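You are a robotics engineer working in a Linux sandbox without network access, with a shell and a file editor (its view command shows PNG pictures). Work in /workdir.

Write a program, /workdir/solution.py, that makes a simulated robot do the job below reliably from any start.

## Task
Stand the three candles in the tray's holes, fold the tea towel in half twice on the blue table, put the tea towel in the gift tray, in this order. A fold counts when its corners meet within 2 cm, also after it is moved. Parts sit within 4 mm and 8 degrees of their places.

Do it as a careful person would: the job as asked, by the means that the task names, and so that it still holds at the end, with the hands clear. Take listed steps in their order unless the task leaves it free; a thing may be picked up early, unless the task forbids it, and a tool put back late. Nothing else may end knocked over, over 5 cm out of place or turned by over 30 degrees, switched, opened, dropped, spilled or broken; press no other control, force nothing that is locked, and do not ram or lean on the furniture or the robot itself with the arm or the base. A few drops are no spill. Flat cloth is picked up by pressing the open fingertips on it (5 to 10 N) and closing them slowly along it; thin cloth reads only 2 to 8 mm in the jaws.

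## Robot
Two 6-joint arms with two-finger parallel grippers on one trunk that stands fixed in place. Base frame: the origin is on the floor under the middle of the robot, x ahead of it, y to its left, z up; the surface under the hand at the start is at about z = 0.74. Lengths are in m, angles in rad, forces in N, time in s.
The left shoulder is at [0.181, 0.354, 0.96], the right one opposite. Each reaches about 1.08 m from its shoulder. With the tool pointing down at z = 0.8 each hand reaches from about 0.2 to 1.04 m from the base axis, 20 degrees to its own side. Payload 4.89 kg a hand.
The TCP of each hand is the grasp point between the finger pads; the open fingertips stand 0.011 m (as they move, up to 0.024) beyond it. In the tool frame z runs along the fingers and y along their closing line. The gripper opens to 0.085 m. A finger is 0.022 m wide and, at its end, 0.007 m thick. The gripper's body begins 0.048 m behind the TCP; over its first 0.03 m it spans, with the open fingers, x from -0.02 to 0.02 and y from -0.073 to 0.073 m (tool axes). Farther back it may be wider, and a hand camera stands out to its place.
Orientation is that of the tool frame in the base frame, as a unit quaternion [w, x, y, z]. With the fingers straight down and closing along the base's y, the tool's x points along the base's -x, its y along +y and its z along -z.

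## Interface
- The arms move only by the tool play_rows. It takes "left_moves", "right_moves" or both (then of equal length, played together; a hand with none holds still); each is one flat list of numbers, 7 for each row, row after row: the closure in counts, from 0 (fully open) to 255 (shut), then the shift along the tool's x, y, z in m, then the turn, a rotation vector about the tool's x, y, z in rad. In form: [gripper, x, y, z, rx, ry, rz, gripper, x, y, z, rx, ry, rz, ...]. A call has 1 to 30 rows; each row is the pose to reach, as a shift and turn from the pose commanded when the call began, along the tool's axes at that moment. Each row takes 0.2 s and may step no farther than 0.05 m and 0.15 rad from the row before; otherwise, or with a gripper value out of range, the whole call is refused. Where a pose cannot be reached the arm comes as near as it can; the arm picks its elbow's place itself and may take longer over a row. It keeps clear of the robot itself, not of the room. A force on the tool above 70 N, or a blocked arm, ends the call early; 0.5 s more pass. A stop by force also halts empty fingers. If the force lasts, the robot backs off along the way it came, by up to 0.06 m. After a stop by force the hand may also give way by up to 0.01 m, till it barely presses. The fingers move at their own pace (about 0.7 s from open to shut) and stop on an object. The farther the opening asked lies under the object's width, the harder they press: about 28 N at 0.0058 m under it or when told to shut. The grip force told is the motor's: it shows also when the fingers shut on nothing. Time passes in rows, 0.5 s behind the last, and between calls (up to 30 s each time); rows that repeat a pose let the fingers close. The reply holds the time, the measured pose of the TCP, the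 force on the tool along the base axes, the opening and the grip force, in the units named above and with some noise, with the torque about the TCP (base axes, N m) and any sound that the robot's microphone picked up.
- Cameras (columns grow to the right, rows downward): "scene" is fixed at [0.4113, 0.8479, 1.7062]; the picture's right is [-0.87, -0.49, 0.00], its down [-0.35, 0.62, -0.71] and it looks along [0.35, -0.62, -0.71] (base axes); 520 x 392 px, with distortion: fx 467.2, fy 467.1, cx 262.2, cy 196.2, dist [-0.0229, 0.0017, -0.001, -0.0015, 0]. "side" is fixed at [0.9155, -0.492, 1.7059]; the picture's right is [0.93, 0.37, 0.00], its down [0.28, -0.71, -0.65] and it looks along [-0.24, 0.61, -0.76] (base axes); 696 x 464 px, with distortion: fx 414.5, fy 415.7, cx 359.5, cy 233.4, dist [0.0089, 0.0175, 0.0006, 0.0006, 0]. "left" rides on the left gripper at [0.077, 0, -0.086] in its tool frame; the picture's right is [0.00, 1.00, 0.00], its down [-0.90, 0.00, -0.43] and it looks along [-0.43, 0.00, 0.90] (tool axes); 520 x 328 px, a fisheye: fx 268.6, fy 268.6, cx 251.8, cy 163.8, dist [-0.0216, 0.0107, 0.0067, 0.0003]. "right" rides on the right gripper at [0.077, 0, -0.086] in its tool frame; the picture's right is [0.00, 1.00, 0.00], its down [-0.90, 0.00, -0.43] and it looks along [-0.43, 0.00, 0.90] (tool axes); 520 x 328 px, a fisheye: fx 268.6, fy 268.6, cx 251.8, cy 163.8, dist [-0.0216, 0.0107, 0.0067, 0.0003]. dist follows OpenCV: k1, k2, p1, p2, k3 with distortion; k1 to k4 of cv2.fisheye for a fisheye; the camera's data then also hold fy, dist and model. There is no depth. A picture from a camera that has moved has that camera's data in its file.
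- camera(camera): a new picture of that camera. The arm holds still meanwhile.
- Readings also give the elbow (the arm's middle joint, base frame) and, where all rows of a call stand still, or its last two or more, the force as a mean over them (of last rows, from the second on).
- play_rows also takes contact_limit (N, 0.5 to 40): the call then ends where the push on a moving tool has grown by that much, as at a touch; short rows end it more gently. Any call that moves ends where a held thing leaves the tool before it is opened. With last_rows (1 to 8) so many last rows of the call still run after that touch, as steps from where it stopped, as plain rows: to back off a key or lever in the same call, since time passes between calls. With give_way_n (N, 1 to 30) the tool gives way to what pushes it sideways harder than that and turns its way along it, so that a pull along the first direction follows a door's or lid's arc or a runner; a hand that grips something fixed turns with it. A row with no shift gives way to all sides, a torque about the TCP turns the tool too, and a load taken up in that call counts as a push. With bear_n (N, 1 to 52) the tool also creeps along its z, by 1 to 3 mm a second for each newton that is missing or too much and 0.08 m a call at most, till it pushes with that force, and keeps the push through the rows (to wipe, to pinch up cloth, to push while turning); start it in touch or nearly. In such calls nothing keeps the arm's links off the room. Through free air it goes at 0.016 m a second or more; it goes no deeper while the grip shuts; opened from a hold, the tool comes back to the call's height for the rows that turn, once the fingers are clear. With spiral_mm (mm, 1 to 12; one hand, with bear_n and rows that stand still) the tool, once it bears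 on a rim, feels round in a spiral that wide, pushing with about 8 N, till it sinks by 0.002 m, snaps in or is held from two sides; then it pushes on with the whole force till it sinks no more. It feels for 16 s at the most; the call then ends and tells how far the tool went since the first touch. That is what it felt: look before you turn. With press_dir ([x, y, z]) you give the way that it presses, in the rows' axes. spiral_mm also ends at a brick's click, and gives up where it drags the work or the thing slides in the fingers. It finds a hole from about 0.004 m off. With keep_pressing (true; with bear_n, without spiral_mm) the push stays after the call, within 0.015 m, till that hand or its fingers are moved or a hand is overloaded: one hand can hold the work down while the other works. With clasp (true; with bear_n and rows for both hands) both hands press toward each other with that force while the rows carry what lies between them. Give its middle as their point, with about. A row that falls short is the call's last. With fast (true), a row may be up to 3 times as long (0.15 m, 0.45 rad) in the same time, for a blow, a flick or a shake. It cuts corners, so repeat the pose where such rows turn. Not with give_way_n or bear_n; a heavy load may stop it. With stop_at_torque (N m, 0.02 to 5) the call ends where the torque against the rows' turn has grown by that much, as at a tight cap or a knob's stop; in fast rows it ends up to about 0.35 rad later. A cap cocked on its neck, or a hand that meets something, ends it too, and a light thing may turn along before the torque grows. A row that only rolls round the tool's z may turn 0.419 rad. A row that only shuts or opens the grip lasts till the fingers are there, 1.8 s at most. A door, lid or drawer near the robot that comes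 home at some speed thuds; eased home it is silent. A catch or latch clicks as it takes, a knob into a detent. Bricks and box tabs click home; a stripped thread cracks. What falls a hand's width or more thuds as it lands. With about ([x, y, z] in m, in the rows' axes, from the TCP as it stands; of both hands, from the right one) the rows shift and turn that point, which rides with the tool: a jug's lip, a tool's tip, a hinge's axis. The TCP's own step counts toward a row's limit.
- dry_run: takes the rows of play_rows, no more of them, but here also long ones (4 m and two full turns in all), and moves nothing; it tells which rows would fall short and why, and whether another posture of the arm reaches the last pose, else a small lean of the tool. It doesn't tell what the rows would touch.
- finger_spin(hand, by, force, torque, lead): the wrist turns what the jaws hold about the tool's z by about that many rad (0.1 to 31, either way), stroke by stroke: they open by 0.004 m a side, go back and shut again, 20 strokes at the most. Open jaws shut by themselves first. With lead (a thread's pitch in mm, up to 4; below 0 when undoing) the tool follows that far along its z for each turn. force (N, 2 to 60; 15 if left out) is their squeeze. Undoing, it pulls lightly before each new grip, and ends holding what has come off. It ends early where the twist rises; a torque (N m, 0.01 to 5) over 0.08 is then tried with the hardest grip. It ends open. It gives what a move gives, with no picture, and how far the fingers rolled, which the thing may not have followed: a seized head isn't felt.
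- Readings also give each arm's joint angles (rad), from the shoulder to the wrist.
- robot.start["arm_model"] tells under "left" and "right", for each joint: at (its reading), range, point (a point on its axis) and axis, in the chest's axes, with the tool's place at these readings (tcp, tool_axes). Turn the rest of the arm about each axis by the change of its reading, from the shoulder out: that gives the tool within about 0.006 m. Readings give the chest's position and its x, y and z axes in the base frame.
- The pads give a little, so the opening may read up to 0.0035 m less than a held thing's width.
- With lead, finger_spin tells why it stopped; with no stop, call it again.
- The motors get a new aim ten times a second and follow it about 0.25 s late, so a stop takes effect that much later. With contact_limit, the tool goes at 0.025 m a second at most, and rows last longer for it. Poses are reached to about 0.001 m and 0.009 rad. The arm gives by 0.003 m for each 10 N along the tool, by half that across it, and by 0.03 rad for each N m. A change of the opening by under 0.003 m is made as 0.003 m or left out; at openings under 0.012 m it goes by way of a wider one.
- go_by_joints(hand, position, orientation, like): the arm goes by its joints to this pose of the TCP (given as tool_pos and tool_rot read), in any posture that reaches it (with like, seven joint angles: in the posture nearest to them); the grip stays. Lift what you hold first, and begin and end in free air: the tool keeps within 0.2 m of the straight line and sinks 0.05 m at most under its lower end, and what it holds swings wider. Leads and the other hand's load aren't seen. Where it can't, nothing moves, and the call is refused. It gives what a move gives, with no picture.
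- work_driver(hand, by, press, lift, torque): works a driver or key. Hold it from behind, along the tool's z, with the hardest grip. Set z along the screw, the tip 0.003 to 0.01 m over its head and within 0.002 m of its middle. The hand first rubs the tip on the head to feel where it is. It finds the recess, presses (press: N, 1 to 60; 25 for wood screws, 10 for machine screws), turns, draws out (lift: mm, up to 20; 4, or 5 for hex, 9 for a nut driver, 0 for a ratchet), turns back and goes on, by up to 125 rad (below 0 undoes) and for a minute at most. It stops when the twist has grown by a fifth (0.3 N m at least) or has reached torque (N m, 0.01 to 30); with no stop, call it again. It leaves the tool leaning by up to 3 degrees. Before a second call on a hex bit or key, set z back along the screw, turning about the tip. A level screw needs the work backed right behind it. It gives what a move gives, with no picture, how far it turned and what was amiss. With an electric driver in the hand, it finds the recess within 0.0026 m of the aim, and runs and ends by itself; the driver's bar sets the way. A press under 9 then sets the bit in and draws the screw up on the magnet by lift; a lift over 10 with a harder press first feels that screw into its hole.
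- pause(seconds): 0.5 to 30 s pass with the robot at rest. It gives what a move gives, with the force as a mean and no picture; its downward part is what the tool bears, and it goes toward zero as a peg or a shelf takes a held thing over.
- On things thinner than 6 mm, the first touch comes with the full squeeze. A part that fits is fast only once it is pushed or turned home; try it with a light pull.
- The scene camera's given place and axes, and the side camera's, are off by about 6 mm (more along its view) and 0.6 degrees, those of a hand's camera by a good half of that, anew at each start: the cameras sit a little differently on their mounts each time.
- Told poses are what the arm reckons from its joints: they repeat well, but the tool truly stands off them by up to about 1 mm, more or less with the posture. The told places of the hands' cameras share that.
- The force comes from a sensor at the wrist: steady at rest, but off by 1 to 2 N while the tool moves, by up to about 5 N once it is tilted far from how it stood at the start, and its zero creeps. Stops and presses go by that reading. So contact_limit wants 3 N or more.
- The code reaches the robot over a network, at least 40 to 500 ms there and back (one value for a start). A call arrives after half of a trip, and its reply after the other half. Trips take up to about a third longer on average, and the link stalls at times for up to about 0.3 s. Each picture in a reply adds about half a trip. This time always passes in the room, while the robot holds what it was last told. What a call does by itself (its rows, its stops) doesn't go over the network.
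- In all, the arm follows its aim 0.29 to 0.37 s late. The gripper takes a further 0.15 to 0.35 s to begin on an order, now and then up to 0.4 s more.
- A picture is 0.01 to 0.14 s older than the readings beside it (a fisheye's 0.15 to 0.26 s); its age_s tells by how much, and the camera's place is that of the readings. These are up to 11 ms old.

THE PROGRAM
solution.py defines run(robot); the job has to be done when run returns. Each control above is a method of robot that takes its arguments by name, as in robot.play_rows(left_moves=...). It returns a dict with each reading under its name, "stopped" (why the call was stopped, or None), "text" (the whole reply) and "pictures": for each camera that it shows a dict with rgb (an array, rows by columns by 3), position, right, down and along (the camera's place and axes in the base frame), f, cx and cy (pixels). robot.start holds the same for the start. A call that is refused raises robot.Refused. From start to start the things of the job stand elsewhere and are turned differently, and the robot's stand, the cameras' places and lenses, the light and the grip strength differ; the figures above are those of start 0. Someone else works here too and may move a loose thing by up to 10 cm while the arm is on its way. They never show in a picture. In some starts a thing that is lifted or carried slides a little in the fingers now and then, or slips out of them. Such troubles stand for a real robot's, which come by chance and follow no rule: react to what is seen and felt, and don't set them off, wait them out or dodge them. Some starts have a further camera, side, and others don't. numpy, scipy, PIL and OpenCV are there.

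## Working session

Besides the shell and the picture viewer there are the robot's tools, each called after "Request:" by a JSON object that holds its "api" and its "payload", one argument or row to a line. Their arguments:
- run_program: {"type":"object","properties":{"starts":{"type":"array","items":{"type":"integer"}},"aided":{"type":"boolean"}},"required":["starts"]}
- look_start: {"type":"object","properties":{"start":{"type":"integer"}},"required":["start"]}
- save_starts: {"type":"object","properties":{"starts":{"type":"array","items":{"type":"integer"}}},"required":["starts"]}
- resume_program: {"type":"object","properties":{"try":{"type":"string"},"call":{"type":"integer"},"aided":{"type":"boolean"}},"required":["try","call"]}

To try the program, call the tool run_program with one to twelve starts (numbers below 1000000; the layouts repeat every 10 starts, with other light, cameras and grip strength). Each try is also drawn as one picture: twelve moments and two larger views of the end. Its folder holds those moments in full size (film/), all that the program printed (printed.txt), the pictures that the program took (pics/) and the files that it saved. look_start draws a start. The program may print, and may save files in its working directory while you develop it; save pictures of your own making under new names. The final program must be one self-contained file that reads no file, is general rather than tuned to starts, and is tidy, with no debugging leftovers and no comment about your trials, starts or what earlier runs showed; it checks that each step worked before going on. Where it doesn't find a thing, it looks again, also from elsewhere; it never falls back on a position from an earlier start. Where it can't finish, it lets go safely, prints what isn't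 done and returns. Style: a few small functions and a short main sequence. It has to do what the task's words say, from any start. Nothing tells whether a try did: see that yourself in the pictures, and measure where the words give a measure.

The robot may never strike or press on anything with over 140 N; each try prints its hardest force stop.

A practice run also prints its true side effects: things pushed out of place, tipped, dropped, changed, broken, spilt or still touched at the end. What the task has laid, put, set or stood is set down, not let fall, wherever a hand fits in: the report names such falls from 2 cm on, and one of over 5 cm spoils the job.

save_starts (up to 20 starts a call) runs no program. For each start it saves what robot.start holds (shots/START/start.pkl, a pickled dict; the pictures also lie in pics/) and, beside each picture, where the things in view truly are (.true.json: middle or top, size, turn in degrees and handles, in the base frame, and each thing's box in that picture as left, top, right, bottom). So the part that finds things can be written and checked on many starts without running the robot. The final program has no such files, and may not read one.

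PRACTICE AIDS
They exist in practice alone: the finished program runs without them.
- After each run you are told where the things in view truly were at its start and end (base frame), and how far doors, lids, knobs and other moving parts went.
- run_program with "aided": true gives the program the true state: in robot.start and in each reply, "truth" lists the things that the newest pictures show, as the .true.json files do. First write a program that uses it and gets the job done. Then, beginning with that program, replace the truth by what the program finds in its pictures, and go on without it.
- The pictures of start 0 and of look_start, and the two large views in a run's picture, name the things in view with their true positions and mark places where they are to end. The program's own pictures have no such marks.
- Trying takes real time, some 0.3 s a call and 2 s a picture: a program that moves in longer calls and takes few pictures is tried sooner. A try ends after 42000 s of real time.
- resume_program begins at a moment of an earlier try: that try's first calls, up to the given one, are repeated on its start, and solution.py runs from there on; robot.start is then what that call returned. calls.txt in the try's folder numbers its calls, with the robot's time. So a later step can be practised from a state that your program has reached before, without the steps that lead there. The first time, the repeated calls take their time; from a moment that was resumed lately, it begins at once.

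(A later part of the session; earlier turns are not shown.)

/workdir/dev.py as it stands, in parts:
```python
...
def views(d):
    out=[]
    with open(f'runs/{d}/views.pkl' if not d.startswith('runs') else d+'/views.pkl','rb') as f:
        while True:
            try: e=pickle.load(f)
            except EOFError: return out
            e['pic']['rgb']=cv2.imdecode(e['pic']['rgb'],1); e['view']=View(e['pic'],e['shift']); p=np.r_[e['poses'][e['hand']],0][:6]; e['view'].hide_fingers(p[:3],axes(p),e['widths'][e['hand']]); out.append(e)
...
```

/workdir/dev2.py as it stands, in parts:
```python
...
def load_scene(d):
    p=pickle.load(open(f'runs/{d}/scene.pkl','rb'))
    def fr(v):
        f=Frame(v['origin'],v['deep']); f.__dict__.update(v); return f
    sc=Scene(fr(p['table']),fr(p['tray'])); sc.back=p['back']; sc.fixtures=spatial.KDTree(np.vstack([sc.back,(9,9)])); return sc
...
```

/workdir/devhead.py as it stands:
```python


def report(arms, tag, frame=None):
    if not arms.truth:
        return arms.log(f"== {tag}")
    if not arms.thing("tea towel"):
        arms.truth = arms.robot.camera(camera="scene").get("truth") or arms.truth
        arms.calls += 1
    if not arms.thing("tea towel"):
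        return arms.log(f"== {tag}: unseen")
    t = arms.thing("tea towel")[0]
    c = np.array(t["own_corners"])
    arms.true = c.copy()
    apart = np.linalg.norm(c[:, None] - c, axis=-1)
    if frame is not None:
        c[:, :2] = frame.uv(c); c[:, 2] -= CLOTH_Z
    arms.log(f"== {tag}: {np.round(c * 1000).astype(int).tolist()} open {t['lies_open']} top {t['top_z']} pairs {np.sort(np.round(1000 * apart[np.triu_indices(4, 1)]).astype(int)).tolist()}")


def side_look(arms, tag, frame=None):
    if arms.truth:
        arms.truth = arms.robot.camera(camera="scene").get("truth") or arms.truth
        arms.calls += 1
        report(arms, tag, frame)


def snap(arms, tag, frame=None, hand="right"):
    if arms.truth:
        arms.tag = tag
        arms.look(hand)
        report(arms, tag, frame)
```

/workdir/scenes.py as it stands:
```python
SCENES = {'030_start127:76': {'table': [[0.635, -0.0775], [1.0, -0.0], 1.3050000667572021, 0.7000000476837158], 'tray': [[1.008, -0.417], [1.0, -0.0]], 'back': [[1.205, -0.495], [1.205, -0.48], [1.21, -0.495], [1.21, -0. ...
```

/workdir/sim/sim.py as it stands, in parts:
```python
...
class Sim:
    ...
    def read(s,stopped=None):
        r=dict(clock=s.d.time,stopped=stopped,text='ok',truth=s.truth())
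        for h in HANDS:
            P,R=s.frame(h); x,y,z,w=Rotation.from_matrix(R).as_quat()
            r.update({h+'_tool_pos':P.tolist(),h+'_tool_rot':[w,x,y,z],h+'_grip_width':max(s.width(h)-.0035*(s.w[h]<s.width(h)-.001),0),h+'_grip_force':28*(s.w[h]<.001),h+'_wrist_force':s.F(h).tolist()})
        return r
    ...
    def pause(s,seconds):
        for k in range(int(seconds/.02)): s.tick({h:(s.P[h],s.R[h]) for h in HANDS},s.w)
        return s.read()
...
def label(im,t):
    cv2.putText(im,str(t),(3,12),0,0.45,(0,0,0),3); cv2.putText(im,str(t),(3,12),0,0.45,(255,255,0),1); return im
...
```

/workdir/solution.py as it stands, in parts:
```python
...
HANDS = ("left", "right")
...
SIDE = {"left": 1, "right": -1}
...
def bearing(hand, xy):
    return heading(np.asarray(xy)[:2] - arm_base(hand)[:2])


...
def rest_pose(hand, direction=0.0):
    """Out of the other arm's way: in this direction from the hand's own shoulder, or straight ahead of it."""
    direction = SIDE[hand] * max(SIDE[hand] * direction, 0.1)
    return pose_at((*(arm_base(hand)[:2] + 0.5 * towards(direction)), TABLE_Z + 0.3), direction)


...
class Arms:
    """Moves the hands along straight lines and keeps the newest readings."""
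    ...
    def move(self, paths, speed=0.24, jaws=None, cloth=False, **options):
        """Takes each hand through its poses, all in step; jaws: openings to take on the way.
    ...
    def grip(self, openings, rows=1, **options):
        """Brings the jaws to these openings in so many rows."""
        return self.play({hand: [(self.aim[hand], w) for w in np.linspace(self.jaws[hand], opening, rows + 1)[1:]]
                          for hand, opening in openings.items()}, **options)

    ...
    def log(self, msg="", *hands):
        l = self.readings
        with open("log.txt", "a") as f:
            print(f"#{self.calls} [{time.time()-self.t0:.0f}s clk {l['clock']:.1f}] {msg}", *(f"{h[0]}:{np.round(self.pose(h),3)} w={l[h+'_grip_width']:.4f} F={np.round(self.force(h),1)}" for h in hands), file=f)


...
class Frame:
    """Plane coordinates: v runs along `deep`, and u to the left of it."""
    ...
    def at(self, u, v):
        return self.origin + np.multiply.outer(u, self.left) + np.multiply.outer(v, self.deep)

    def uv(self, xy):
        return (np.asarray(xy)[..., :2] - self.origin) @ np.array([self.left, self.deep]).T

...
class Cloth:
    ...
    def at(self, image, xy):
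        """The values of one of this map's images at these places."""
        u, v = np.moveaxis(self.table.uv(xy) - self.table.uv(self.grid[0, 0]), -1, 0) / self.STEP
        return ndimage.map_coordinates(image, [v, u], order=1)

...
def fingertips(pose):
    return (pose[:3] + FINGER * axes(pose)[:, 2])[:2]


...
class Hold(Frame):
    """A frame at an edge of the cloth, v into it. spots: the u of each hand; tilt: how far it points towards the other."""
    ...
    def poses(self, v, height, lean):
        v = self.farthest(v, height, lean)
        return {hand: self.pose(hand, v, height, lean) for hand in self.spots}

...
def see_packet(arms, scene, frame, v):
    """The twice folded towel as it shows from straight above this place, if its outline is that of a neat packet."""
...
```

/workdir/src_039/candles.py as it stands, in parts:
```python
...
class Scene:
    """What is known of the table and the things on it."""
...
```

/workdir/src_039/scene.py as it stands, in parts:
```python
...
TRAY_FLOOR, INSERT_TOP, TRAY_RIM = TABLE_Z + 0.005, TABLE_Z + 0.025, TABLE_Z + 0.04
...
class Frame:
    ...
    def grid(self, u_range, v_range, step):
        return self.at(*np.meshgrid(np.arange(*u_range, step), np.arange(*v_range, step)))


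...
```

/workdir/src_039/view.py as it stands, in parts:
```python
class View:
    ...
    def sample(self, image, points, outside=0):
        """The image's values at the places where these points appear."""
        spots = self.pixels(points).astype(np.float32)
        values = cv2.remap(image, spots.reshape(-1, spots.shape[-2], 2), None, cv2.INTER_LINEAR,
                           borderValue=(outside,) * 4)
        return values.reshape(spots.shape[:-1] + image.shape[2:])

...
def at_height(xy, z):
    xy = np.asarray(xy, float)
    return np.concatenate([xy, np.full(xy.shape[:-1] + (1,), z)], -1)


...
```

```bash
cd /workdir && cat src/towelsee.py; cat t59.py; python3 t59.py tray 039; grep -E "== (slid|held|tray|corner)|laid|PACKET" runs/039_start189/log.txt; sed -n 155,180p runs/039_start189/calls.txt | cut -c1-150
```

```text
TOWEL_LENGTH, TOWEL_WIDTH = 0.494, 0.354
STRIPES = (0.021, 0.038)  # from the short edges


class Corner:
    """A corner of the towel, with the directions in which its long and its short edge leave it."""

    def __init__(self, place, long, short, likeness, flat=True):
        self.place, self.long, self.short, self.likeness, self.flat = place, long, short, likeness, flat
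        self.inward = unit(long + short)


def blunt_corner(place, inward, likeness):
    return Corner(place, unit(inward + across(inward)), unit(inward - across(inward)), likeness, flat=False)


def far_pairs(handles):
    """Pairs of handles that lie far apart, the likeliest to be corners first."""
    def length(pair):
        return np.linalg.norm(pair[0].place - pair[1].place)

    pairs = [pair for pair in itertools.combinations(handles, 2) if length(pair) > 0.38]
    return sorted(pairs, key=lambda pair: -pair[0].likeness - pair[1].likeness - 3 * min(length(pair), 0.52))


def colour_map(view, points):
    """How much warmer, redder and yellower than the bare table these points look."""
    colours = np.array([view.sample(view.excess(*pair), points) for pair in ("rb", "rg", "gb")])
    bare = colours[0] < -0.08
    return colours - (np.median(colours[:, bare], axis=1)[:, None, None] if bare.any() else 0)


class Cloth:
    """The towel as it shows from above, put together from the nearest of the views at each place."""

    STEP = 0.002

    def __init__(self, scene, views):
        self.table, self.views, self.grid = scene.table, views, table_grid(scene.table, self.STEP, 0.012)
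        floor = on_tray_floor(scene.tray, self.grid)
        points = np.dstack([self.grid, np.where(floor, TRAY_FLOOR, TABLE_Z) + 0.003])
        nearness = np.array([view.sample(view.clear, points) / np.sum((points - view.position) ** 2, axis=-1)
                             for view in views])
        best = nearness.argmax(axis=0)
        self.rgb = np.choose(best[..., None], [view.sample(view.rgb, points) for view in views])  # dev
        warmth, red, yellow = np.choose(best, [colour_map(view, points) for view in views])
        covered = (nearness.max(axis=0) > 0.5) & (np.maximum(warmth / 0.225, red / 0.2) > 0.55)
        wooden = np.abs(yellow - 0.28) < 0.12
        covered &= ~in_tray(scene.tray, self.grid, 0.025) | (floor & ~wooden)
        covered[covered] = scene.fixtures.query(self.grid[covered], distance_upper_bound=0.02)[0] > 0.01
        inside = ndimage.binary_fill_holes(largest(opened(covered, 1)))
        warmth, red = (image - np.median(image[inside | ~inside.any()]) for image in (warmth, red))
        self.mask, self.red = np.float32(inside), np.float32(np.clip(red / 0.14, 0, 1))
        self.printed = self.mask * ((warmth > 0.12) | (red > 0.09))
        self.points, self.rim = self.grid[inside], self.grid[inside & ~ndimage.binary_erosion(inside)]
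        self.share = len(self.points) * self.STEP ** 2 / (TOWEL_LENGTH * TOWEL_WIDTH)
        self.corners = self.find_corners() if len(self.points) else []

    def at(self, image, xy):
        """The values of one of this map's images at these places."""
        u, v = np.moveaxis(self.table.uv(xy) - self.table.uv(self.grid[0, 0]), -1, 0) / self.STEP
        return ndimage.map_coordinates(image, [v, u], order=1)

    def extent(self, start, direction):
        """How far the cloth goes on from start in this direction."""
        lines = Frame(start, direction).grid((-0.015, 0.016), (0.0005, 0.5), 0.001)
        return 0.001 * np.median(self.at(self.mask, lines).sum(axis=0))

    def corner_likeness(self, places, long, short):
        """From 0 to 1: how well the outline and the stripes fit corners that lie flat."""
        def mean(image, a, b):
            a, b = (np.ravel(values)[:, None, None] for values in np.meshgrid(a, b))
            return self.at(image, places + a * long + b * short).mean(axis=0)

        along, stripes = np.linspace(0.005, 0.055, 6), np.array(STRIPES)
        edges = [mean(self.mask, *inner) - mean(self.mask, *outer)
                 for inner, outer in (((0.004, along), (-0.004, along)), ((along, 0.004), (along, -0.004)))]
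        gaps = np.array([0.01, stripes.mean(), 0.049])
        striped = np.max([mean(self.red, stripes + off, along) - mean(self.red, gaps + off, along)
                          for off in (-0.002, 0, 0.002)], axis=0)
        return (edges[0] + edges[1] + 2 * striped) / 4

    def find_corners(self):
        """The corners that lie flat and free, clearest first."""
        tips = self.rim[self.at(cv2.blur(self.mask, (15, 15)), self.rim) < 0.42]
        inward = heading((self.at(self.mask, tips[:, None] + circle(0.025)) @ circle(1)).T)
        found = []
        for turn, side in itertools.product(np.radians(np.arange(-15, 16, 5)), (np.pi / 4, -np.pi / 4)):
            long, short = towards(inward + turn - side).T, towards(inward + turn + side).T
            places = tips - 0.001 * (long + short)
            found += [Corner(*fit) for fit in zip(places, long, short, self.corner_likeness(places, long, short)) if fit[3] > 0.7]
        corners = []
        for corner in sorted(found, key=lambda corner: -corner.likeness):
            if all(np.linalg.norm(corner.place - other.place) > 0.03 for other in corners):
                corners.append(corner)
        return corners

    def handles(self):
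        """The corners; then the places where the outline juts out: the sharper and more striped, the likelier."""
        kernel = np.float32(disc(0.04 / self.STEP))
        cover = self.at(cv2.filter2D(self.mask, -1, kernel / kernel.sum()), self.rim)
        stripes = self.grid[self.mask * cv2.morphologyEx(self.red, cv2.MORPH_TOPHAT, disc(3)) > 0.4]
        handles = list(self.corners)
        for share, place in sorted(zip(cover, self.rim), key=lambda entry: entry[0]):
            if share < 0.44 and all(np.linalg.norm(place - handle.place) > 0.045 for handle in handles):
                inward = unit(self.points[np.linalg.norm(self.points - place, axis=1) < 0.05].mean(axis=0) - place + 1e-9)
                striped = min(np.sum(np.linalg.norm(stripes - place, axis=1) < 0.05) / 40, 1)
                handles.append(blunt_corner(place, inward, 0.35 * min((0.5 - share) / 0.25, 1) + 0.25 * striped))
        return handles

    def overlaid(self, corner):
        """Higher where another layer lies across this corner's edges: its print shows in the long edge's
        plain margin, and it hides the stripes."""
        def cost(slant):
            def mean(image, insets, length):
                a, b = (values[..., None] for values in np.meshgrid(np.arange(0.05, length, 0.004), insets))
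                return self.at(image, corner.place + a * corner.long + (b + slant * a) * corner.short).mean()

            outline = mean(self.mask, 0.004, 0.11) - mean(self.mask, -0.004, 0.11)
            return mean(self.printed, [0.004, 0.008, 0.012], 0.36) + 0.1 * (1 - outline)

        a, b = (values[..., None] for values in np.meshgrid(np.arange(0.005, 0.07, 0.002), np.arange(0.05, 0.3, 0.004)))
        striped = self.at(self.red, corner.place + a * corner.long + b * corner.short).max(axis=1) > 0.5
        return min(map(cost, np.arange(-0.14, 0.15, 0.02))) - 0.15 * striped.mean()

    def long_edges(self):
        """Pairs of handles at the ends of a long edge: from a flat corner, those that lie most freely first;
        then, if the towel lies nearly open, any that lie along its outline's long side."""
        handles, pairs = self.handles(), []
        for corner in self.corners:
            end = corner.place + (TOWEL_LENGTH - 0.025) * corner.long
            other = min(handles, key=lambda handle: np.linalg.norm(handle.place - end))
            if np.linalg.norm(other.place - end) < 0.11:
                pairs.append((corner, other))
        pairs.sort(key=lambda pair: self.overlaid(pair[0]) - 0.1 * pair[1].likeness)
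        lengthwise = bounding_box(self.points)[1]
        return pairs + [(a, b) for a, b in far_pairs(handles) if self.share > 0.68 and abs(unit(a.place - b.place) @ lengthwise) > 0.97]

    def straight_edges(self):
        """Frames at the middles of the long edges that lie straight from a corner to what looks like one, v into the cloth."""
        def likeness(place, long):
            fits = np.array([[*(place + shift), *towards(heading(long) + turn)]
                             for shift in circle(0.004, 8) for turn in (-0.15, 0, 0.15)])
            longs, side = fits[:, 2:], np.sign(across(long) @ corner.short)
            return self.corner_likeness(fits[:, :2], longs, side * longs[:, ::-1] * [-1, 1]).max()

        edges = []
        for corner, other in itertools.product(self.corners, self.handles()):
            span = other.place - corner.place
            if (-0.025 < np.linalg.norm(span) - TOWEL_LENGTH < 0.015 and corner.long @ unit(span) > 0.98
                    and likeness(other.place, -span) > 0.45):
                edges.append(Frame(corner.place + span / 2, across(span) * np.sign(across(span) @ corner.short)))
        return edges
import sys,glob
exec(open('dev2.py').read())
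ims=[]
for d in sorted(x[5:] for x in glob.glob(f'runs/{sys.argv[2]}_*')):
    sc=load_scene(d)
    for e in [e for e in views(d) if e['tag']==sys.argv[1]]:
        t=[x for x in e['truth'] or [] if x['name']=='tea towel']; v=e['view']
        P=sc.tray.grid((-0.125,0.125),(-0.34,-0.03),0.0009)[::-1,::-1]; z=TRAY_FLOOR+0.008
        im=np.clip(v.sample(v.rgb,at_height(P,z)),0,255).astype(np.uint8).copy()
        tc=np.array(t[0]['own_corners']) if t else None
        ims.append(label(im,f"{d[9:]} {1000*spatial.distance.pdist(tc).max():.0f}" if t else d))
grid(ims,5)
#69 [572s clk 130.4] laid l:[ 0.728  0.564  0.769 -0.004  0.002 -0.006] w=0.0032 F=[-0.4 -1.7  6.8]
#81 [1007s clk 166.2] laid l:[ 0.924  0.377  0.772 -0.004 -0.002  0.002] w=0.0029 F=[-2.8 -3.  11.5] r:[ 0.921 -0.013  0.772  0.001  0.188  0.078] w=0.0035 F=[-0.1  3.2  1.5]
#93 [1431s clk 202.9] laid l:[ 0.946  0.368  0.77   0.008 -0.004  0.01 ] w=0.0040 F=[-2.  -0.9  5.7] r:[ 0.941 -0.037  0.771  1.572  0.078 -0.18 ] w=0.0019 F=[-1.2  1.6  6.2]
#155 [2391s clk 314.8] PACKET box 261 x 186 fill 0.970 middle [  4. 126.]
#161 [2517s clk 327.4] == slid: [[91, -19, -7], [89, -3, 4], [89, -10, 2], [83, -24, 4]] open 0.26 top 0.762 pairs [7, 13, 14, 15, 20, 22]
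#169 [2905s clk 358.7] laid r:[ 0.864 -0.248  0.785  1.571 -0.003  0.096] w=0.0045 F=[-0.1 -0.8  3.5]
#170 [2909s clk 358.7] == held: [[87, -83, 38], [87, -75, 19], [87, -79, 24], [77, -71, 32]] open 0.24 top 0.785 pairs [6, 15, 15, 17, 17, 21]
#174 [2970s clk 365.5] == tray: [[89, -69, 10], [89, -73, 5], [89, -73, 7], [80, -62, 5]] open 0.25 top 0.78 pairs [2, 5, 6, 12, 14, 14]
#174 [2970s clk 365.5] PACKET box 256 x 186 fill 0.917 middle [   6. -190.]
#176 [2977s clk 367.2] == corner APART 16: [[89, -69, 10], [89, -73, 5], [89, -73, 7], [80, -62, 5]] open 0.25 top 0.78 pairs [2, 5, 6, 12, 14, 14]
#180 [3029s clk 385.8] laid l:[0.725 0.564 0.768 0.002 0.004 0.002] w=0.0000 F=[ 0.2 -0.3 -0.3]
#190 [3445s clk 419.3] laid l:[ 0.726  0.562  0.772 -0.     0.008 -0.01 ] w=0.0029 F=[ 0.3 -4.5 15.4]
#202 [3919s clk 456.3] laid l:[ 0.925  0.374  0.776 -0.006  0.002  0.002] w=0.0035 F=[-4.5 -0.9 16.7] r:[ 0.92  -0.009  0.771 -0.005  0.176  0.077] w=0.0024 F=[-0.4  1.4  4.2]
#214 [4403s clk 491.1] laid l:[ 0.946  0.374  0.77  -0.006 -0.004  0.004] w=0.0061 F=[-1.2  0.3  3.8] r:[ 0.941 -0.008  0.773  1.569  0.103 -0.224] w=0.0019 F=[-1.1 -0.5  5.9]
#227 [4759s clk 532.8] laid l:[0.722 0.567 0.77  0.002 0.    0.   ] w=0.0029 F=[ 0.5 -1.1  1.9]
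#243 [5231s clk 576.6] laid l:[ 0.924  0.46   0.768 -0.    -0.004  0.002] w=0.0024 F=[-0.9 -1.8  4.4] r:[ 0.923 -0.051  0.77   0.005  0.092  0.032] w=0.0019 F=[0.1 1.4 1.4]
#255 [5530s clk 610.1] laid l:[ 0.946  0.377  0.77  -1.571 -0.004  0.001] w=0.0024 F=[-0.9 -0.4  3.7] r:[ 0.941 -0.05   0.771 -0.001  0.186  0.072] w=0.0024 F=[-0.6 -0.4  3.9]
#316 [6305s clk 730.8] PACKET box 256 x 184 fill 0.976 middle [  1. 127.]
#322 [6408s clk 744.7] == slid: [[88, -15, 6], [87, -24, 0], [91, -19, -7], [78, 0, 18]] open 0.27 top 0.759 pairs [9, 11, 14, 22, 31, 34]
#330 [6634s clk 770.9] laid r:[ 0.867 -0.248  0.786  1.57   0.003  0.105] w=0.0048 F=[-1.8 -1.7  8. ]
#331 [6636s clk 770.9] == held: [[83, -68, 27], [78, -68, 31], [85, -78, 36], [71, -71, 10]] open 0.24 top 0.785 pairs [6, 13, 14, 21, 22, 30]
#335 [6695s clk 778.3] == tray: [[86, -58, 6], [83, -55, 7], [87, -64, 12], [82, -61, 5]] open 0.26 top 0.781 pairs [4, 5, 6, 9, 9, 11]
#335 [6695s clk 778.3] PACKET box 254 x 186 fill 0.917 middle [   7. -185.]
#337 [6700s clk 780.0] == corner APART 12: [[86, -58, 6], [83, -55, 7], [87, -64, 12], [82, -61, 5]] open 0.26 top 0.781 pairs [4, 5, 6, 9, 9, 11]
#341 [6738s clk 798.8] laid l:[ 0.728  0.565  0.768 -0.002  0.006  0.004] w=0.0000 F=[ 0.2 -0.1 -0.1]
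155 314.9 s camera
156 319.3 s play_rows
157 321.2 s play_rows
158 323.3 s play_rows
159 326.4 s play_rows
160 327.4 s play_rows
161 327.4 s camera
162 332.9 s play_rows
163 333.0 s camera
164 337.3 s play_rows
165 339.2 s play_rows
166 347.3 s play_rows
167 350.5 s play_rows
168 357.2 s play_rows
169 358.7 s play_rows
170 358.8 s camera
171 360.2 s play_rows
172 361.9 s play_rows
173 365.5 s play_rows
174 365.6 s camera
175 367.2 s play_rows
176 367.3 s camera
177 369.0 s play_rows
178 373.0 s play_rows
179 379.2 s play_rows
180 385.8 s play_rows
```

View /workdir/pics/m.png

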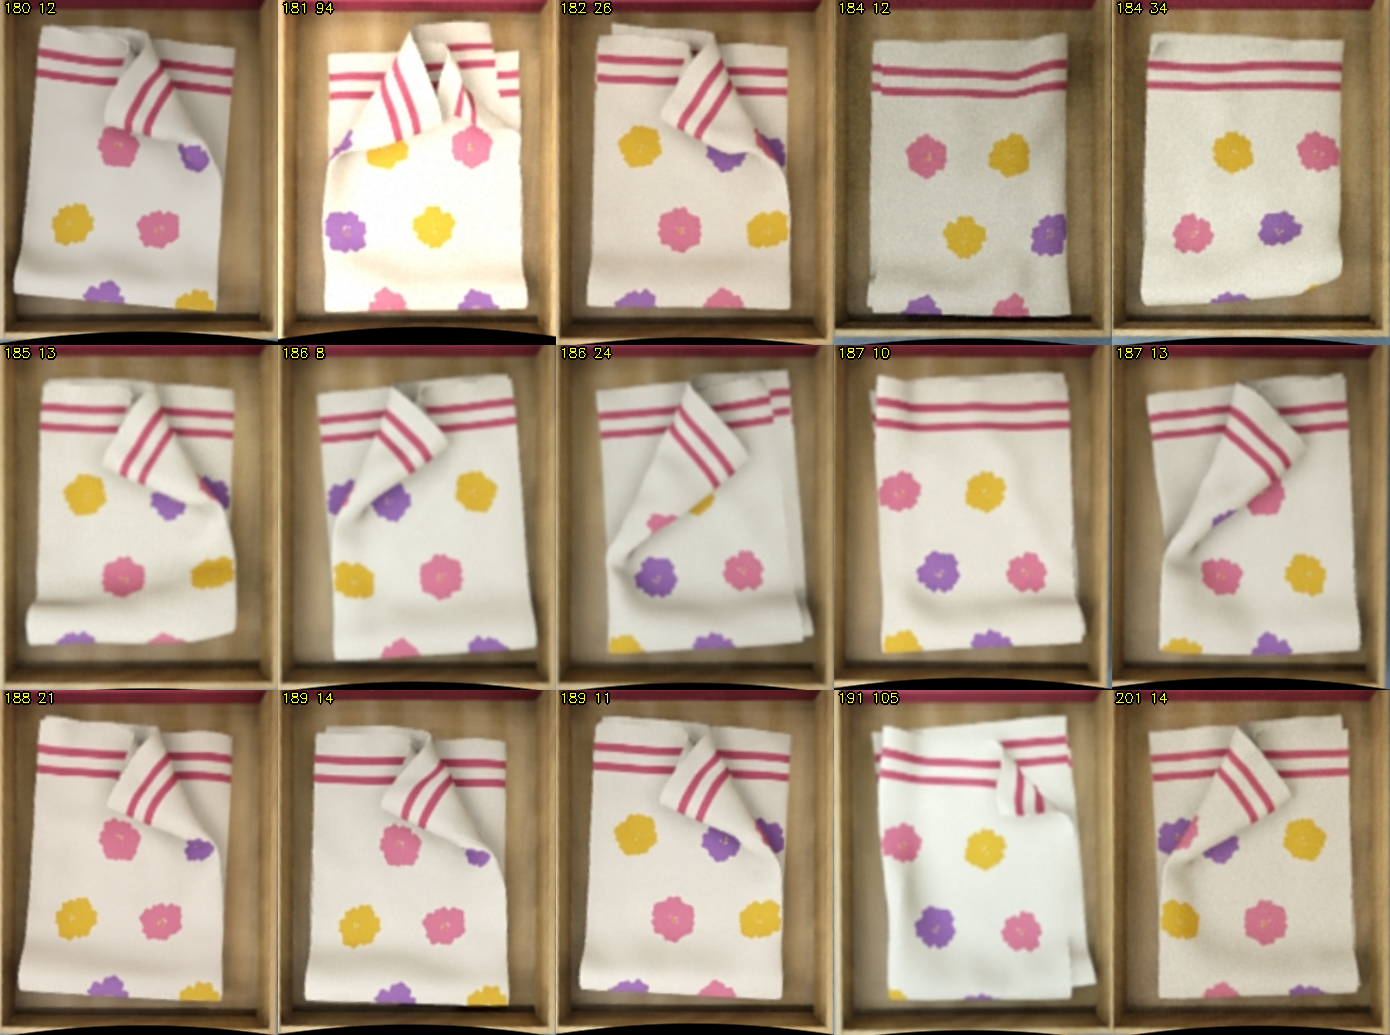

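```bash
cd /workdir; ls runs | tr '\n' ' ' | cut -c1-2500; echo; cat dev2.py; cat src/candles.py | sed -n 1,140p
```

```text
002_start1 003_start8 004_start8 005_start8 006_start0 006_start1 006_start11 006_start14 006_start2 006_start3 006_start4 006_start5 006_start6 006_start7 006_start8 006_start9 007_start20 007_start21 007_start22 007_start23 007_start24 007_start25 007_start26 007_start27 007_start28 007_start29 008_start30 008_start31 008_start32 008_start33 008_start34 008_start35 008_start36 008_start37 008_start38 008_start39 009_start40 009_start41 009_start42 009_start43 009_start44 009_start45 009_start46 009_start47 009_start48 009_start49 010_start50 010_start51 010_start52 010_start53 010_start54 010_start55 010_start56 010_start57 010_start58 010_start59 010_start60 010_start62 011_start61 011_start63 011_start64 011_start65 011_start66 011_start67 011_start68 011_start69 011_start70 011_start71 011_start72 011_start73 012_start1 013_start74 013_start75 013_start76 013_start77 013_start78 013_start79 013_start80 013_start81 013_start82 013_start83 013_start90 013_start91 014_start79 015_start76 016_start76 017_start100 017_start101 017_start102 017_start103 017_start104 017_start105 017_start106 017_start107 017_start108 017_start109 017_start110 017_start111 018_start76 019_start76 020_start76 021_start76 022_start76 023_start76 024_start76 025_start76 026_start76 027_start76 028_start76 029_start76 030_start120 030_start121 030_start122 030_start123 030_start124 030_start125 030_start126 030_start127 030_start128 030_start129 030_start130 030_start131 031_start127 032_start127 033_start127 034_start127 035_start140 035_start141 035_start142 035_start143 035_start144 035_start145 035_start146 035_start147 035_start148 035_start149 035_start150 035_start151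 036_start160 036_start161 036_start162 036_start163 036_start164 036_start165 036_start166 036_start167 036_start168 036_start169 036_start170 036_start171 037_start127 038_start127 039_start180 039_start181 039_start182 039_start183 039_start184 039_start185 039_start186 039_start187 039_start188 039_start189 039_start191 039_start201 

exec(open("/workdir/dev.py").read()); exec(open("/workdir/src/candles.py").read()); exec(open("/workdir/src/towelsee.py").read())
def load_scene(d):
    p=pickle.load(open(f'runs/{d}/scene.pkl','rb'))
    def fr(v):
        f=Frame(v['origin'],v['deep']); f.__dict__.update(v); return f
    sc=Scene(fr(p['table']),fr(p['tray'])); sc.back=p['back']; sc.fixtures=spatial.KDTree(np.vstack([sc.back,(9,9)])); return sc
def maps(d,pat='.'):
    sc=load_scene(d); es=[e for e in views(d) if e['tag'] and re.match(pat,e['tag'])]; out=[]
    for a,b in zip(es,es[1:]):
        if a['tag']==b['tag'] and a['hand']=='left' and b['hand']=='right':
            c=Cloth(sc,[a['view'],b['view']]); t=[x for e in (a,b) for x in e['truth'] or [] if x['name']=='tea towel']
            out.append((a['tag'],c,np.array(t[-1]['own_corners']) if t else None,sc))
    return out
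def draw(c,tc,sc,txt,u0=170):
    im=np.ascontiguousarray(np.clip(c.rgb,0,255).astype(np.uint8))
    if tc is not None:
        for k,p in enumerate(tc):
            q=np.unravel_index(np.linalg.norm(c.grid-p[:2],axis=-1).argmin(),c.mask.shape); cv2.circle(im,(int(q[1]),int(q[0])),4,[(255,0,0),(0,255,0),(0,0,255),(0,0,0)][k],1)
    return label(im[::-1,:u0:-1][40:],txt)


CANDLE_GRIP = CANDLE_HEIGHT - 0.012  # the grasp point above the candle's foot
CLEAR_Z = TABLE_Z + 0.14  # empty fingers pass over everything at this height
FAR_AWAY = (9, 9)
VIEWPOINTS = [(0, 0), (0.12, 0.08), (-0.12, -0.08), (0.08, -0.1)]  # shifts of a survey: to the left, and outwards


class Scene:
    """What is known of the table and the things on it."""

    def __init__(self, table, tray):
        self.table, self.tray = table, tray
        self.candles, self.seated, self.neighbours, self.clutter = [], [], [], np.zeros((0, 2))
        self.fixtures = None

    def room(self, points, ignoring):
        """How far these points are from the things on the table, but for the one at `ignoring`."""
        others = self.clutter[(np.linalg.norm(self.clutter - ignoring, axis=1) > 0.075)
                              & ~in_tray(self.tray, self.clutter, 0.04)]
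        rims = [candle + circle(CANDLE_RADIUS) for candle in self.neighbours]
        return spatial.KDTree(np.vstack([others, *rims, *self.seated, FAR_AWAY])).query(points)[0]


def reach_pose(hand, xy, z, most=0.95, turn=0.0):
    """The pose at this point with the least tilt that the arm reaches; None if there is none."""
    for lean in np.arange(0, most + 0.01, 0.05):
        pose = pose_at((*xy, z), bearing(hand, xy) + turn, lean)
        if spare_reach(hand, pose) > (0.012 if lean < 0.62 else 0.003):
            return pose
    return None


def nearer_hand(xy):
    return min(HANDS, key=lambda hand: distance_to(hand, xy))


def raised(pose, z):
    return np.array([*pose[:2], z, *pose[3:]])


def route(arms, hand, goal):
    """The way of an empty hand to a pose: up first, and down last."""
    here = arms.aim[hand]
    return [within_reach(hand, raised(pose, CLEAR_Z)) for pose in (here, goal) if pose[2] < CLEAR_Z - 0.01] + [goal]


def least_gap(poses, stages):
    """How near the arms come when the hands go from these poses through these stages."""
    gaps = []
    for stage in stages:
        ends = {**poses, **stage}
        gaps.append(arm_gap({hand: np.linspace(poses[hand], ends[hand], 12) for hand in HANDS}).min())
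        poses = ends
    return min(gaps)


def go(arms, goals, opening=JAW_SPAN):
    """Takes the empty hands to their poses, or to rest; one after the other where they might meet."""
    poses = {**arms.rest, **goals}
    turns = [[{hand: poses[hand]} for hand in order] for order in itertools.permutations(HANDS)]
    plans = [[poses], *turns, *([{hand: arms.rest[hand] for hand in last}, first, last] for first, last in turns)]
    for stage in max(plans, key=lambda plan: min(least_gap(arms.aim, plan), 0.25)):
        for _ in range(3):
            arms.move({hand: route(arms, hand, pose) for hand, pose in stage.items()}, jaws=dict.fromkeys(goals, opening))
            if arms.are_at(stage, 0.025):
                break
        else:
            arms.log("STUCK")  # dev
            raise Amiss


def look_at(arms, targets, distance, yaw=None, slant=0.3, offset=0.3):
    """A view of each hand's target from this near, or from as near as the arm gets."""
    def nearest_pose(hand):
        poses = (view_pose(hand, targets[hand], distance + more, yaw, slant, offset) for more in (0, 0.1, 0.2, 0.4))
        return next((pose for pose in poses if pose is not None), arms.rest[hand])

    go(arms, {hand: nearest_pose(hand) for hand in targets})
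    return [arms.look(hand) for hand in targets]


def survey(arms, middle, yaw, attempt=0, distance=0.6):
    """One view of each half of the table; from other places with each attempt."""
    left, out = VIEWPOINTS[attempt % len(VIEWPOINTS)]
    frame = Frame(middle, towards(yaw))
    targets = {hand: at_height(frame.at(left + 0.27 * SIDE[hand], out), TABLE_Z) for hand in HANDS}
    return look_at(arms, targets, distance, yaw, 0.3, 0.2)


def note_things(scene, views):
    """Updates the standing candles and the covered places of the table from these views."""
    scene.candles = []
    for view in views:
        for candle in find_candles(view, scene.table, scene.tray):
            if (np.linalg.norm(candle - view.position[:2]) < 0.65 and any(reach_pose(hand, candle, CLEAR_Z) is not None for hand in HANDS)
                    and all(np.linalg.norm(candle - known) > 0.035 for known in scene.candles)):
                scene.candles.append(candle)
    grid = table_grid(scene.table, 0.005, 0.015)
    blue = np.max([view.sample(view.blue(), at_height(grid, TABLE_Z)) for view in views], axis=0)
    scene.clutter = grid[opened(blue < 0.4, 2)]


def find_scene(arms):
    """Finds the table, the tray and the candles; None if they aren't to be seen."""
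    start = [View(picture) for picture in arms.robot.start["pictures"].values()]
    middle = np.median(table_points(start), axis=0)
    for attempt in range(len(VIEWPOINTS)):
        views = survey(arms, middle - 0.12 * unit(middle), heading(middle), attempt)
        table = find_table(views)
        trays = [tray for view in views if table and (tray := find_tray(view, table))]
        if trays:
            arms.rest = {hand: rest_pose(hand, bearing(hand, table.at(SIDE[hand] * table.length / 2, 0))) for hand in HANDS}
            scene = Scene(table, trays[-1])
            note_things(scene, views)
            back = scene.clutter[table.uv(scene.clutter)[:, 1] > table.depth - 0.15]
            scene.fixtures = spatial.KDTree(np.vstack([back, FAR_AWAY]))
            pickle.dump(dict(table=vars(scene.table), tray=vars(scene.tray), back=back), open("scene.pkl", "wb"))  # dev
            return scene
    return None


def free_spot(scene, candle, hands, reach, room, edge=0.08):
    """A place for this candle on the table, with room round it and within reach of these hands."""
    grid = table_grid(scene.table, 0.01, edge).reshape(-1, 2)
    grid = grid[~in_tray(scene.tray, grid, room)]
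    far = np.max([distance_to(hand, grid) for hand in hands], axis=0)
    cost = (8 * np.maximum(far - reach, 0) + 10 * (far > reach + 0.115) + 0.5 * np.linalg.norm(grid - candle, axis=1)
            - 25 * np.minimum(scene.room(grid, candle), room))
    return grid[cost.argmin()]


def carry_way(scene, hand, start, end):
    """The way of a candle's foot from start to end: round what lies between or, failing that, over it."""
    ways = []
    for detour in np.arange(-0.24, 0.25, 0.03):
        share = np.linspace(0, 1, int((np.linalg.norm(end - start) + 2 * abs(detour)) / 0.035) + 2)[:, None]
        way = start + share * (end - start) + detour * np.sin(np.pi * share) * across(unit(end - start))
        height = np.where(in_tray(scene.tray, way, 0.065), TRAY_RIM + 0.022, TABLE_Z + 0.022)
        height[1:-1][scene.room(way[1:-1], start) < 0.05] = TABLE_Z + 0.11
```

```bash
cd /workdir && python3 mkscenes.py 039_start189:170 && cat > exp_r14.py <<'EOF'


def resumed(robot):
    robot.start = {**robot.pause(seconds=0.5), "pictures": {}}
    arms = Arms(robot)
    p = list(SCENES.values())[0]
    table = Frame(*p["table"][:2]); table.length, table.depth = p["table"][2:]
    scene = Scene(table, Frame(*p["tray"]))
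    scene.fixtures = spatial.KDTree(np.array(p["back"] + [(9, 9)]))
    arms.rest = {hand: rest_pose(hand, bearing(hand, table.at(SIDE[hand] * table.length / 2, 0))) for hand in HANDS}
    pickle.dump(dict(table=vars(scene.table), tray=vars(scene.tray), back=np.array(p["back"])), open("scene.pkl", "wb"))
    return arms, scene


def at_tray(scene, u, v, height, lean=-0.1):
    return Hold(scene.tray, {"right": u}).poses(v, height, lean)["right"]


def top(arms, scene):
    arms.tag = "tray"
    try:
        see_packet(arms, scene, scene.tray, -0.2)
    except Amiss:
        arms.log("amiss")


def run(robot):
    arms, scene = resumed(robot)
    arms.log(f"start uv {scene.tray.uv(fingertips(arms.aim['right']))}", "right")
    arms.grip({"right": 0.022})
    snap(arms, "mid", scene.tray)
    arms.move({"right": [at_tray(scene, -0.03, -0.09, 0.017)]}, 0.1)
    arms.log("half", "right")
    snap(arms, "mid", scene.tray)
    arms.move({"right": [at_tray(scene, -0.075, -0.085, 0.017)]}, 0.1)
    arms.log("end", "right")
    snap(arms, "mid", scene.tray)
    arms.move({"right": [at_tray(scene, -0.075, -0.085, 0.1, 0)]}, 0.1)
    top(arms, scene)
EOF
./build.sh scenes.py devhead.py exp_r14.py && grep -n "def sight_holes" -A22 src/candles.py && python3 - <<'EOF'
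import runpy,numpy as np
g=runpy.run_path('/workdir/solution.py')
p=list(g['SCENES'].values())[0]
sc=type('S',(),{})(); sc.tray=g['Frame'](*p['tray'])
print(g['at_tray'](sc,0.016,-0.095,0.017), g['at_tray'](sc,-0.075,-0.085,0.017))
EOF
```

```text
233:def sight_holes(arms, scene):
234-    """Looks closely at the insert; returns the places of its empty holes, or None if it isn't seen."""
235-    for distance in (0.26, 0.26, 0.45, 0.26):
236-        view, = look_at(arms, {"right": at_height(scene.tray.origin, INSERT_TOP)}, distance, scene.tray.yaw, 0.2, 0.25)
237-        expected, tray = scene.tray.origin, find_tray(view, scene.table)
238-        scene.tray = tray or scene.tray
239-        if tray and distance < 0.3 and np.linalg.norm(tray.origin - expected) < 0.04:
240-            shade = np.log(view.rgb[..., 0] + 10)
241-            fits = [fit_disc(view, shade, tray.at(k * HOLE_PITCH, 0.003), HOLE_RADIUS, INSERT_TOP) for k in (-1, 0, 1)]
242-            scene.seated = [tray.at(k * HOLE_PITCH, 0) for k, (_, clarity) in zip((-1, 0, 1), fits) if clarity <= 0.35]
243-            arms.log(f"holes {fits}")  # dev
244-            return [hole for hole, clarity in fits if clarity > 0.35]
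245-    return None
246-
247-
248-def relay_candle(arms, scene, spot):
249-    """The left hand brings a candle to where the right one reaches it; returns that place, or None."""
250-    spot = sight_candle(arms, scene, "left", spot)
251-    if spot is None:
252-        return None
253-    relay = free_spot(scene, spot, HANDS, 0.9, 0.07)
254-    scene.clutter = scene.clutter[np.linalg.norm(scene.clutter - spot, axis=1) > 0.05]
255-    held = carry_candle(arms, scene, "left", spot, relay, TABLE_Z)
[ 0.8624 -0.251   0.7832  1.5708  0.      0.1   ] [ 0.8724 -0.342   0.7832  1.5708  0.      0.1   ]
```

Request:
{"api": "resume_program", "payload": {
  "try": "039_start189",
  "call": 170,
  "aided": true
}}

```text
start 189: the program ran to its end; ended at 370 s after 10 calls; force stops 0; side effects: none; picture: runs/040_start189/film.png
truly, at the start (base frame, m): amber candle middle [0.64, 0.277, 0.775], turned 176.0 degrees; amber candle middle [1.047, 0.446, 0.775], turned -91.0 degrees; amber candle middle [0.898, 0.38, 0.775], turned 147.0 degrees; tea towel middle [0.75, 0.089, 0.763], its own corners [[0.891, 0.159, 0.741], [0.775, 0.043, 0.741], [0.642, 0.102, 0.741], [0.65, 0.223, 0.741]], 27% lying open; blue table top [0.93, 0.07, 0.74], turned -90.0 degrees; gift tray top [0.775, -0.265, 0.745], turned -90.0 degrees
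truly, at the end (base frame, m): amber candle middle [0.962, -0.339, 0.78], turned 131.0 degrees; amber candle middle [0.962, -0.191, 0.78], turned -136.0 degrees; amber candle middle [0.962, -0.265, 0.78], turned 101.0 degrees; tea towel middle [0.767, -0.273, 0.75], its own corners [[0.908, -0.253, 0.746], [0.887, -0.185, 0.746], [0.887, -0.186, 0.751], [0.907, -0.237, 0.746]], 27% lying open; blue table top [0.93, 0.07, 0.74], turned -90.0 degrees; gift tray top [0.776, -0.264, 0.745], turned -90.0 degrees; gift tray middle [0.816, -0.264, 0.76], turned -90.0 degrees
```

```bash
cd /workdir && cat runs/040_start189/log.txt && cat > t60.py <<'EOF'
import sys,glob
exec(open('dev2.py').read())
ims=[]
for d in sys.argv[1:]:
    sc=load_scene(d)
    for e in views(d):
        v=e['view']
        if e['tag']=='mid':
            im=np.clip(v.rgb,0,255).astype(np.uint8).copy()
        else:
            P=sc.tray.grid((-0.125,0.125),(-0.34,-0.03),0.0009)[::-1,::-1]; z=TRAY_FLOOR+0.008
            im=np.clip(v.sample(v.rgb,at_height(P,z)),0,255).astype(np.uint8).copy()
        c=np.zeros((345,520,3),np.uint8); c[:im.shape[0],:im.shape[1]]=im
        ims.append(label(c,f"{d[:3]} {e['tag']}"))
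grid(ims,3)
EOF
python3 t60.py 040_start189
```

```text
#0 [0s clk 359.9] start uv [ 0.019  -0.0931] r:[ 0.864 -0.248  0.785  1.569 -0.003  0.096] w=0.0045 F=[-0.2 -0.8  3.4]
#2 [20s clk 361.3] == mid: [[91, -71, 26], [91, -71, 11], [91, -72, 15], [80, -62, 19]] open 0.25 top 0.786 pairs [4, 11, 15, 15, 16, 16]
#3 [34s clk 362.7] half r:[ 0.867 -0.297  0.782  1.568  0.003  0.105] w=0.0224 F=[ 0.1 -0.5  0.9]
#4 [36s clk 362.7] == mid: [[56, -64, 39], [82, -68, 5], [81, -68, 10], [56, -58, 5]] open 0.25 top 0.781 pairs [5, 27, 28, 35, 38, 43]
#5 [51s clk 364.4] end r:[ 0.872 -0.343  0.782  1.571  0.003  0.105] w=0.0224 F=[ 0.  -0.1  0.7]
#6 [54s clk 364.4] == mid: [[12, -47, 12], [82, -68, 5], [81, -68, 10], [28, -48, 5]] open 0.27 top 0.784 pairs [5, 17, 57, 58, 72, 73]
#9 [79s clk 369.8] == tray: [[14, -47, 5], [82, -68, 5], [81, -68, 10], [30, -48, 5]] open 0.27 top 0.793 pairs [5, 16, 55, 56, 70, 71]
#9 [79s clk 369.8] PACKET box 270 x 204 fill 0.881 middle [  -9. -187.]
#9 [79s clk 369.8] amiss
```

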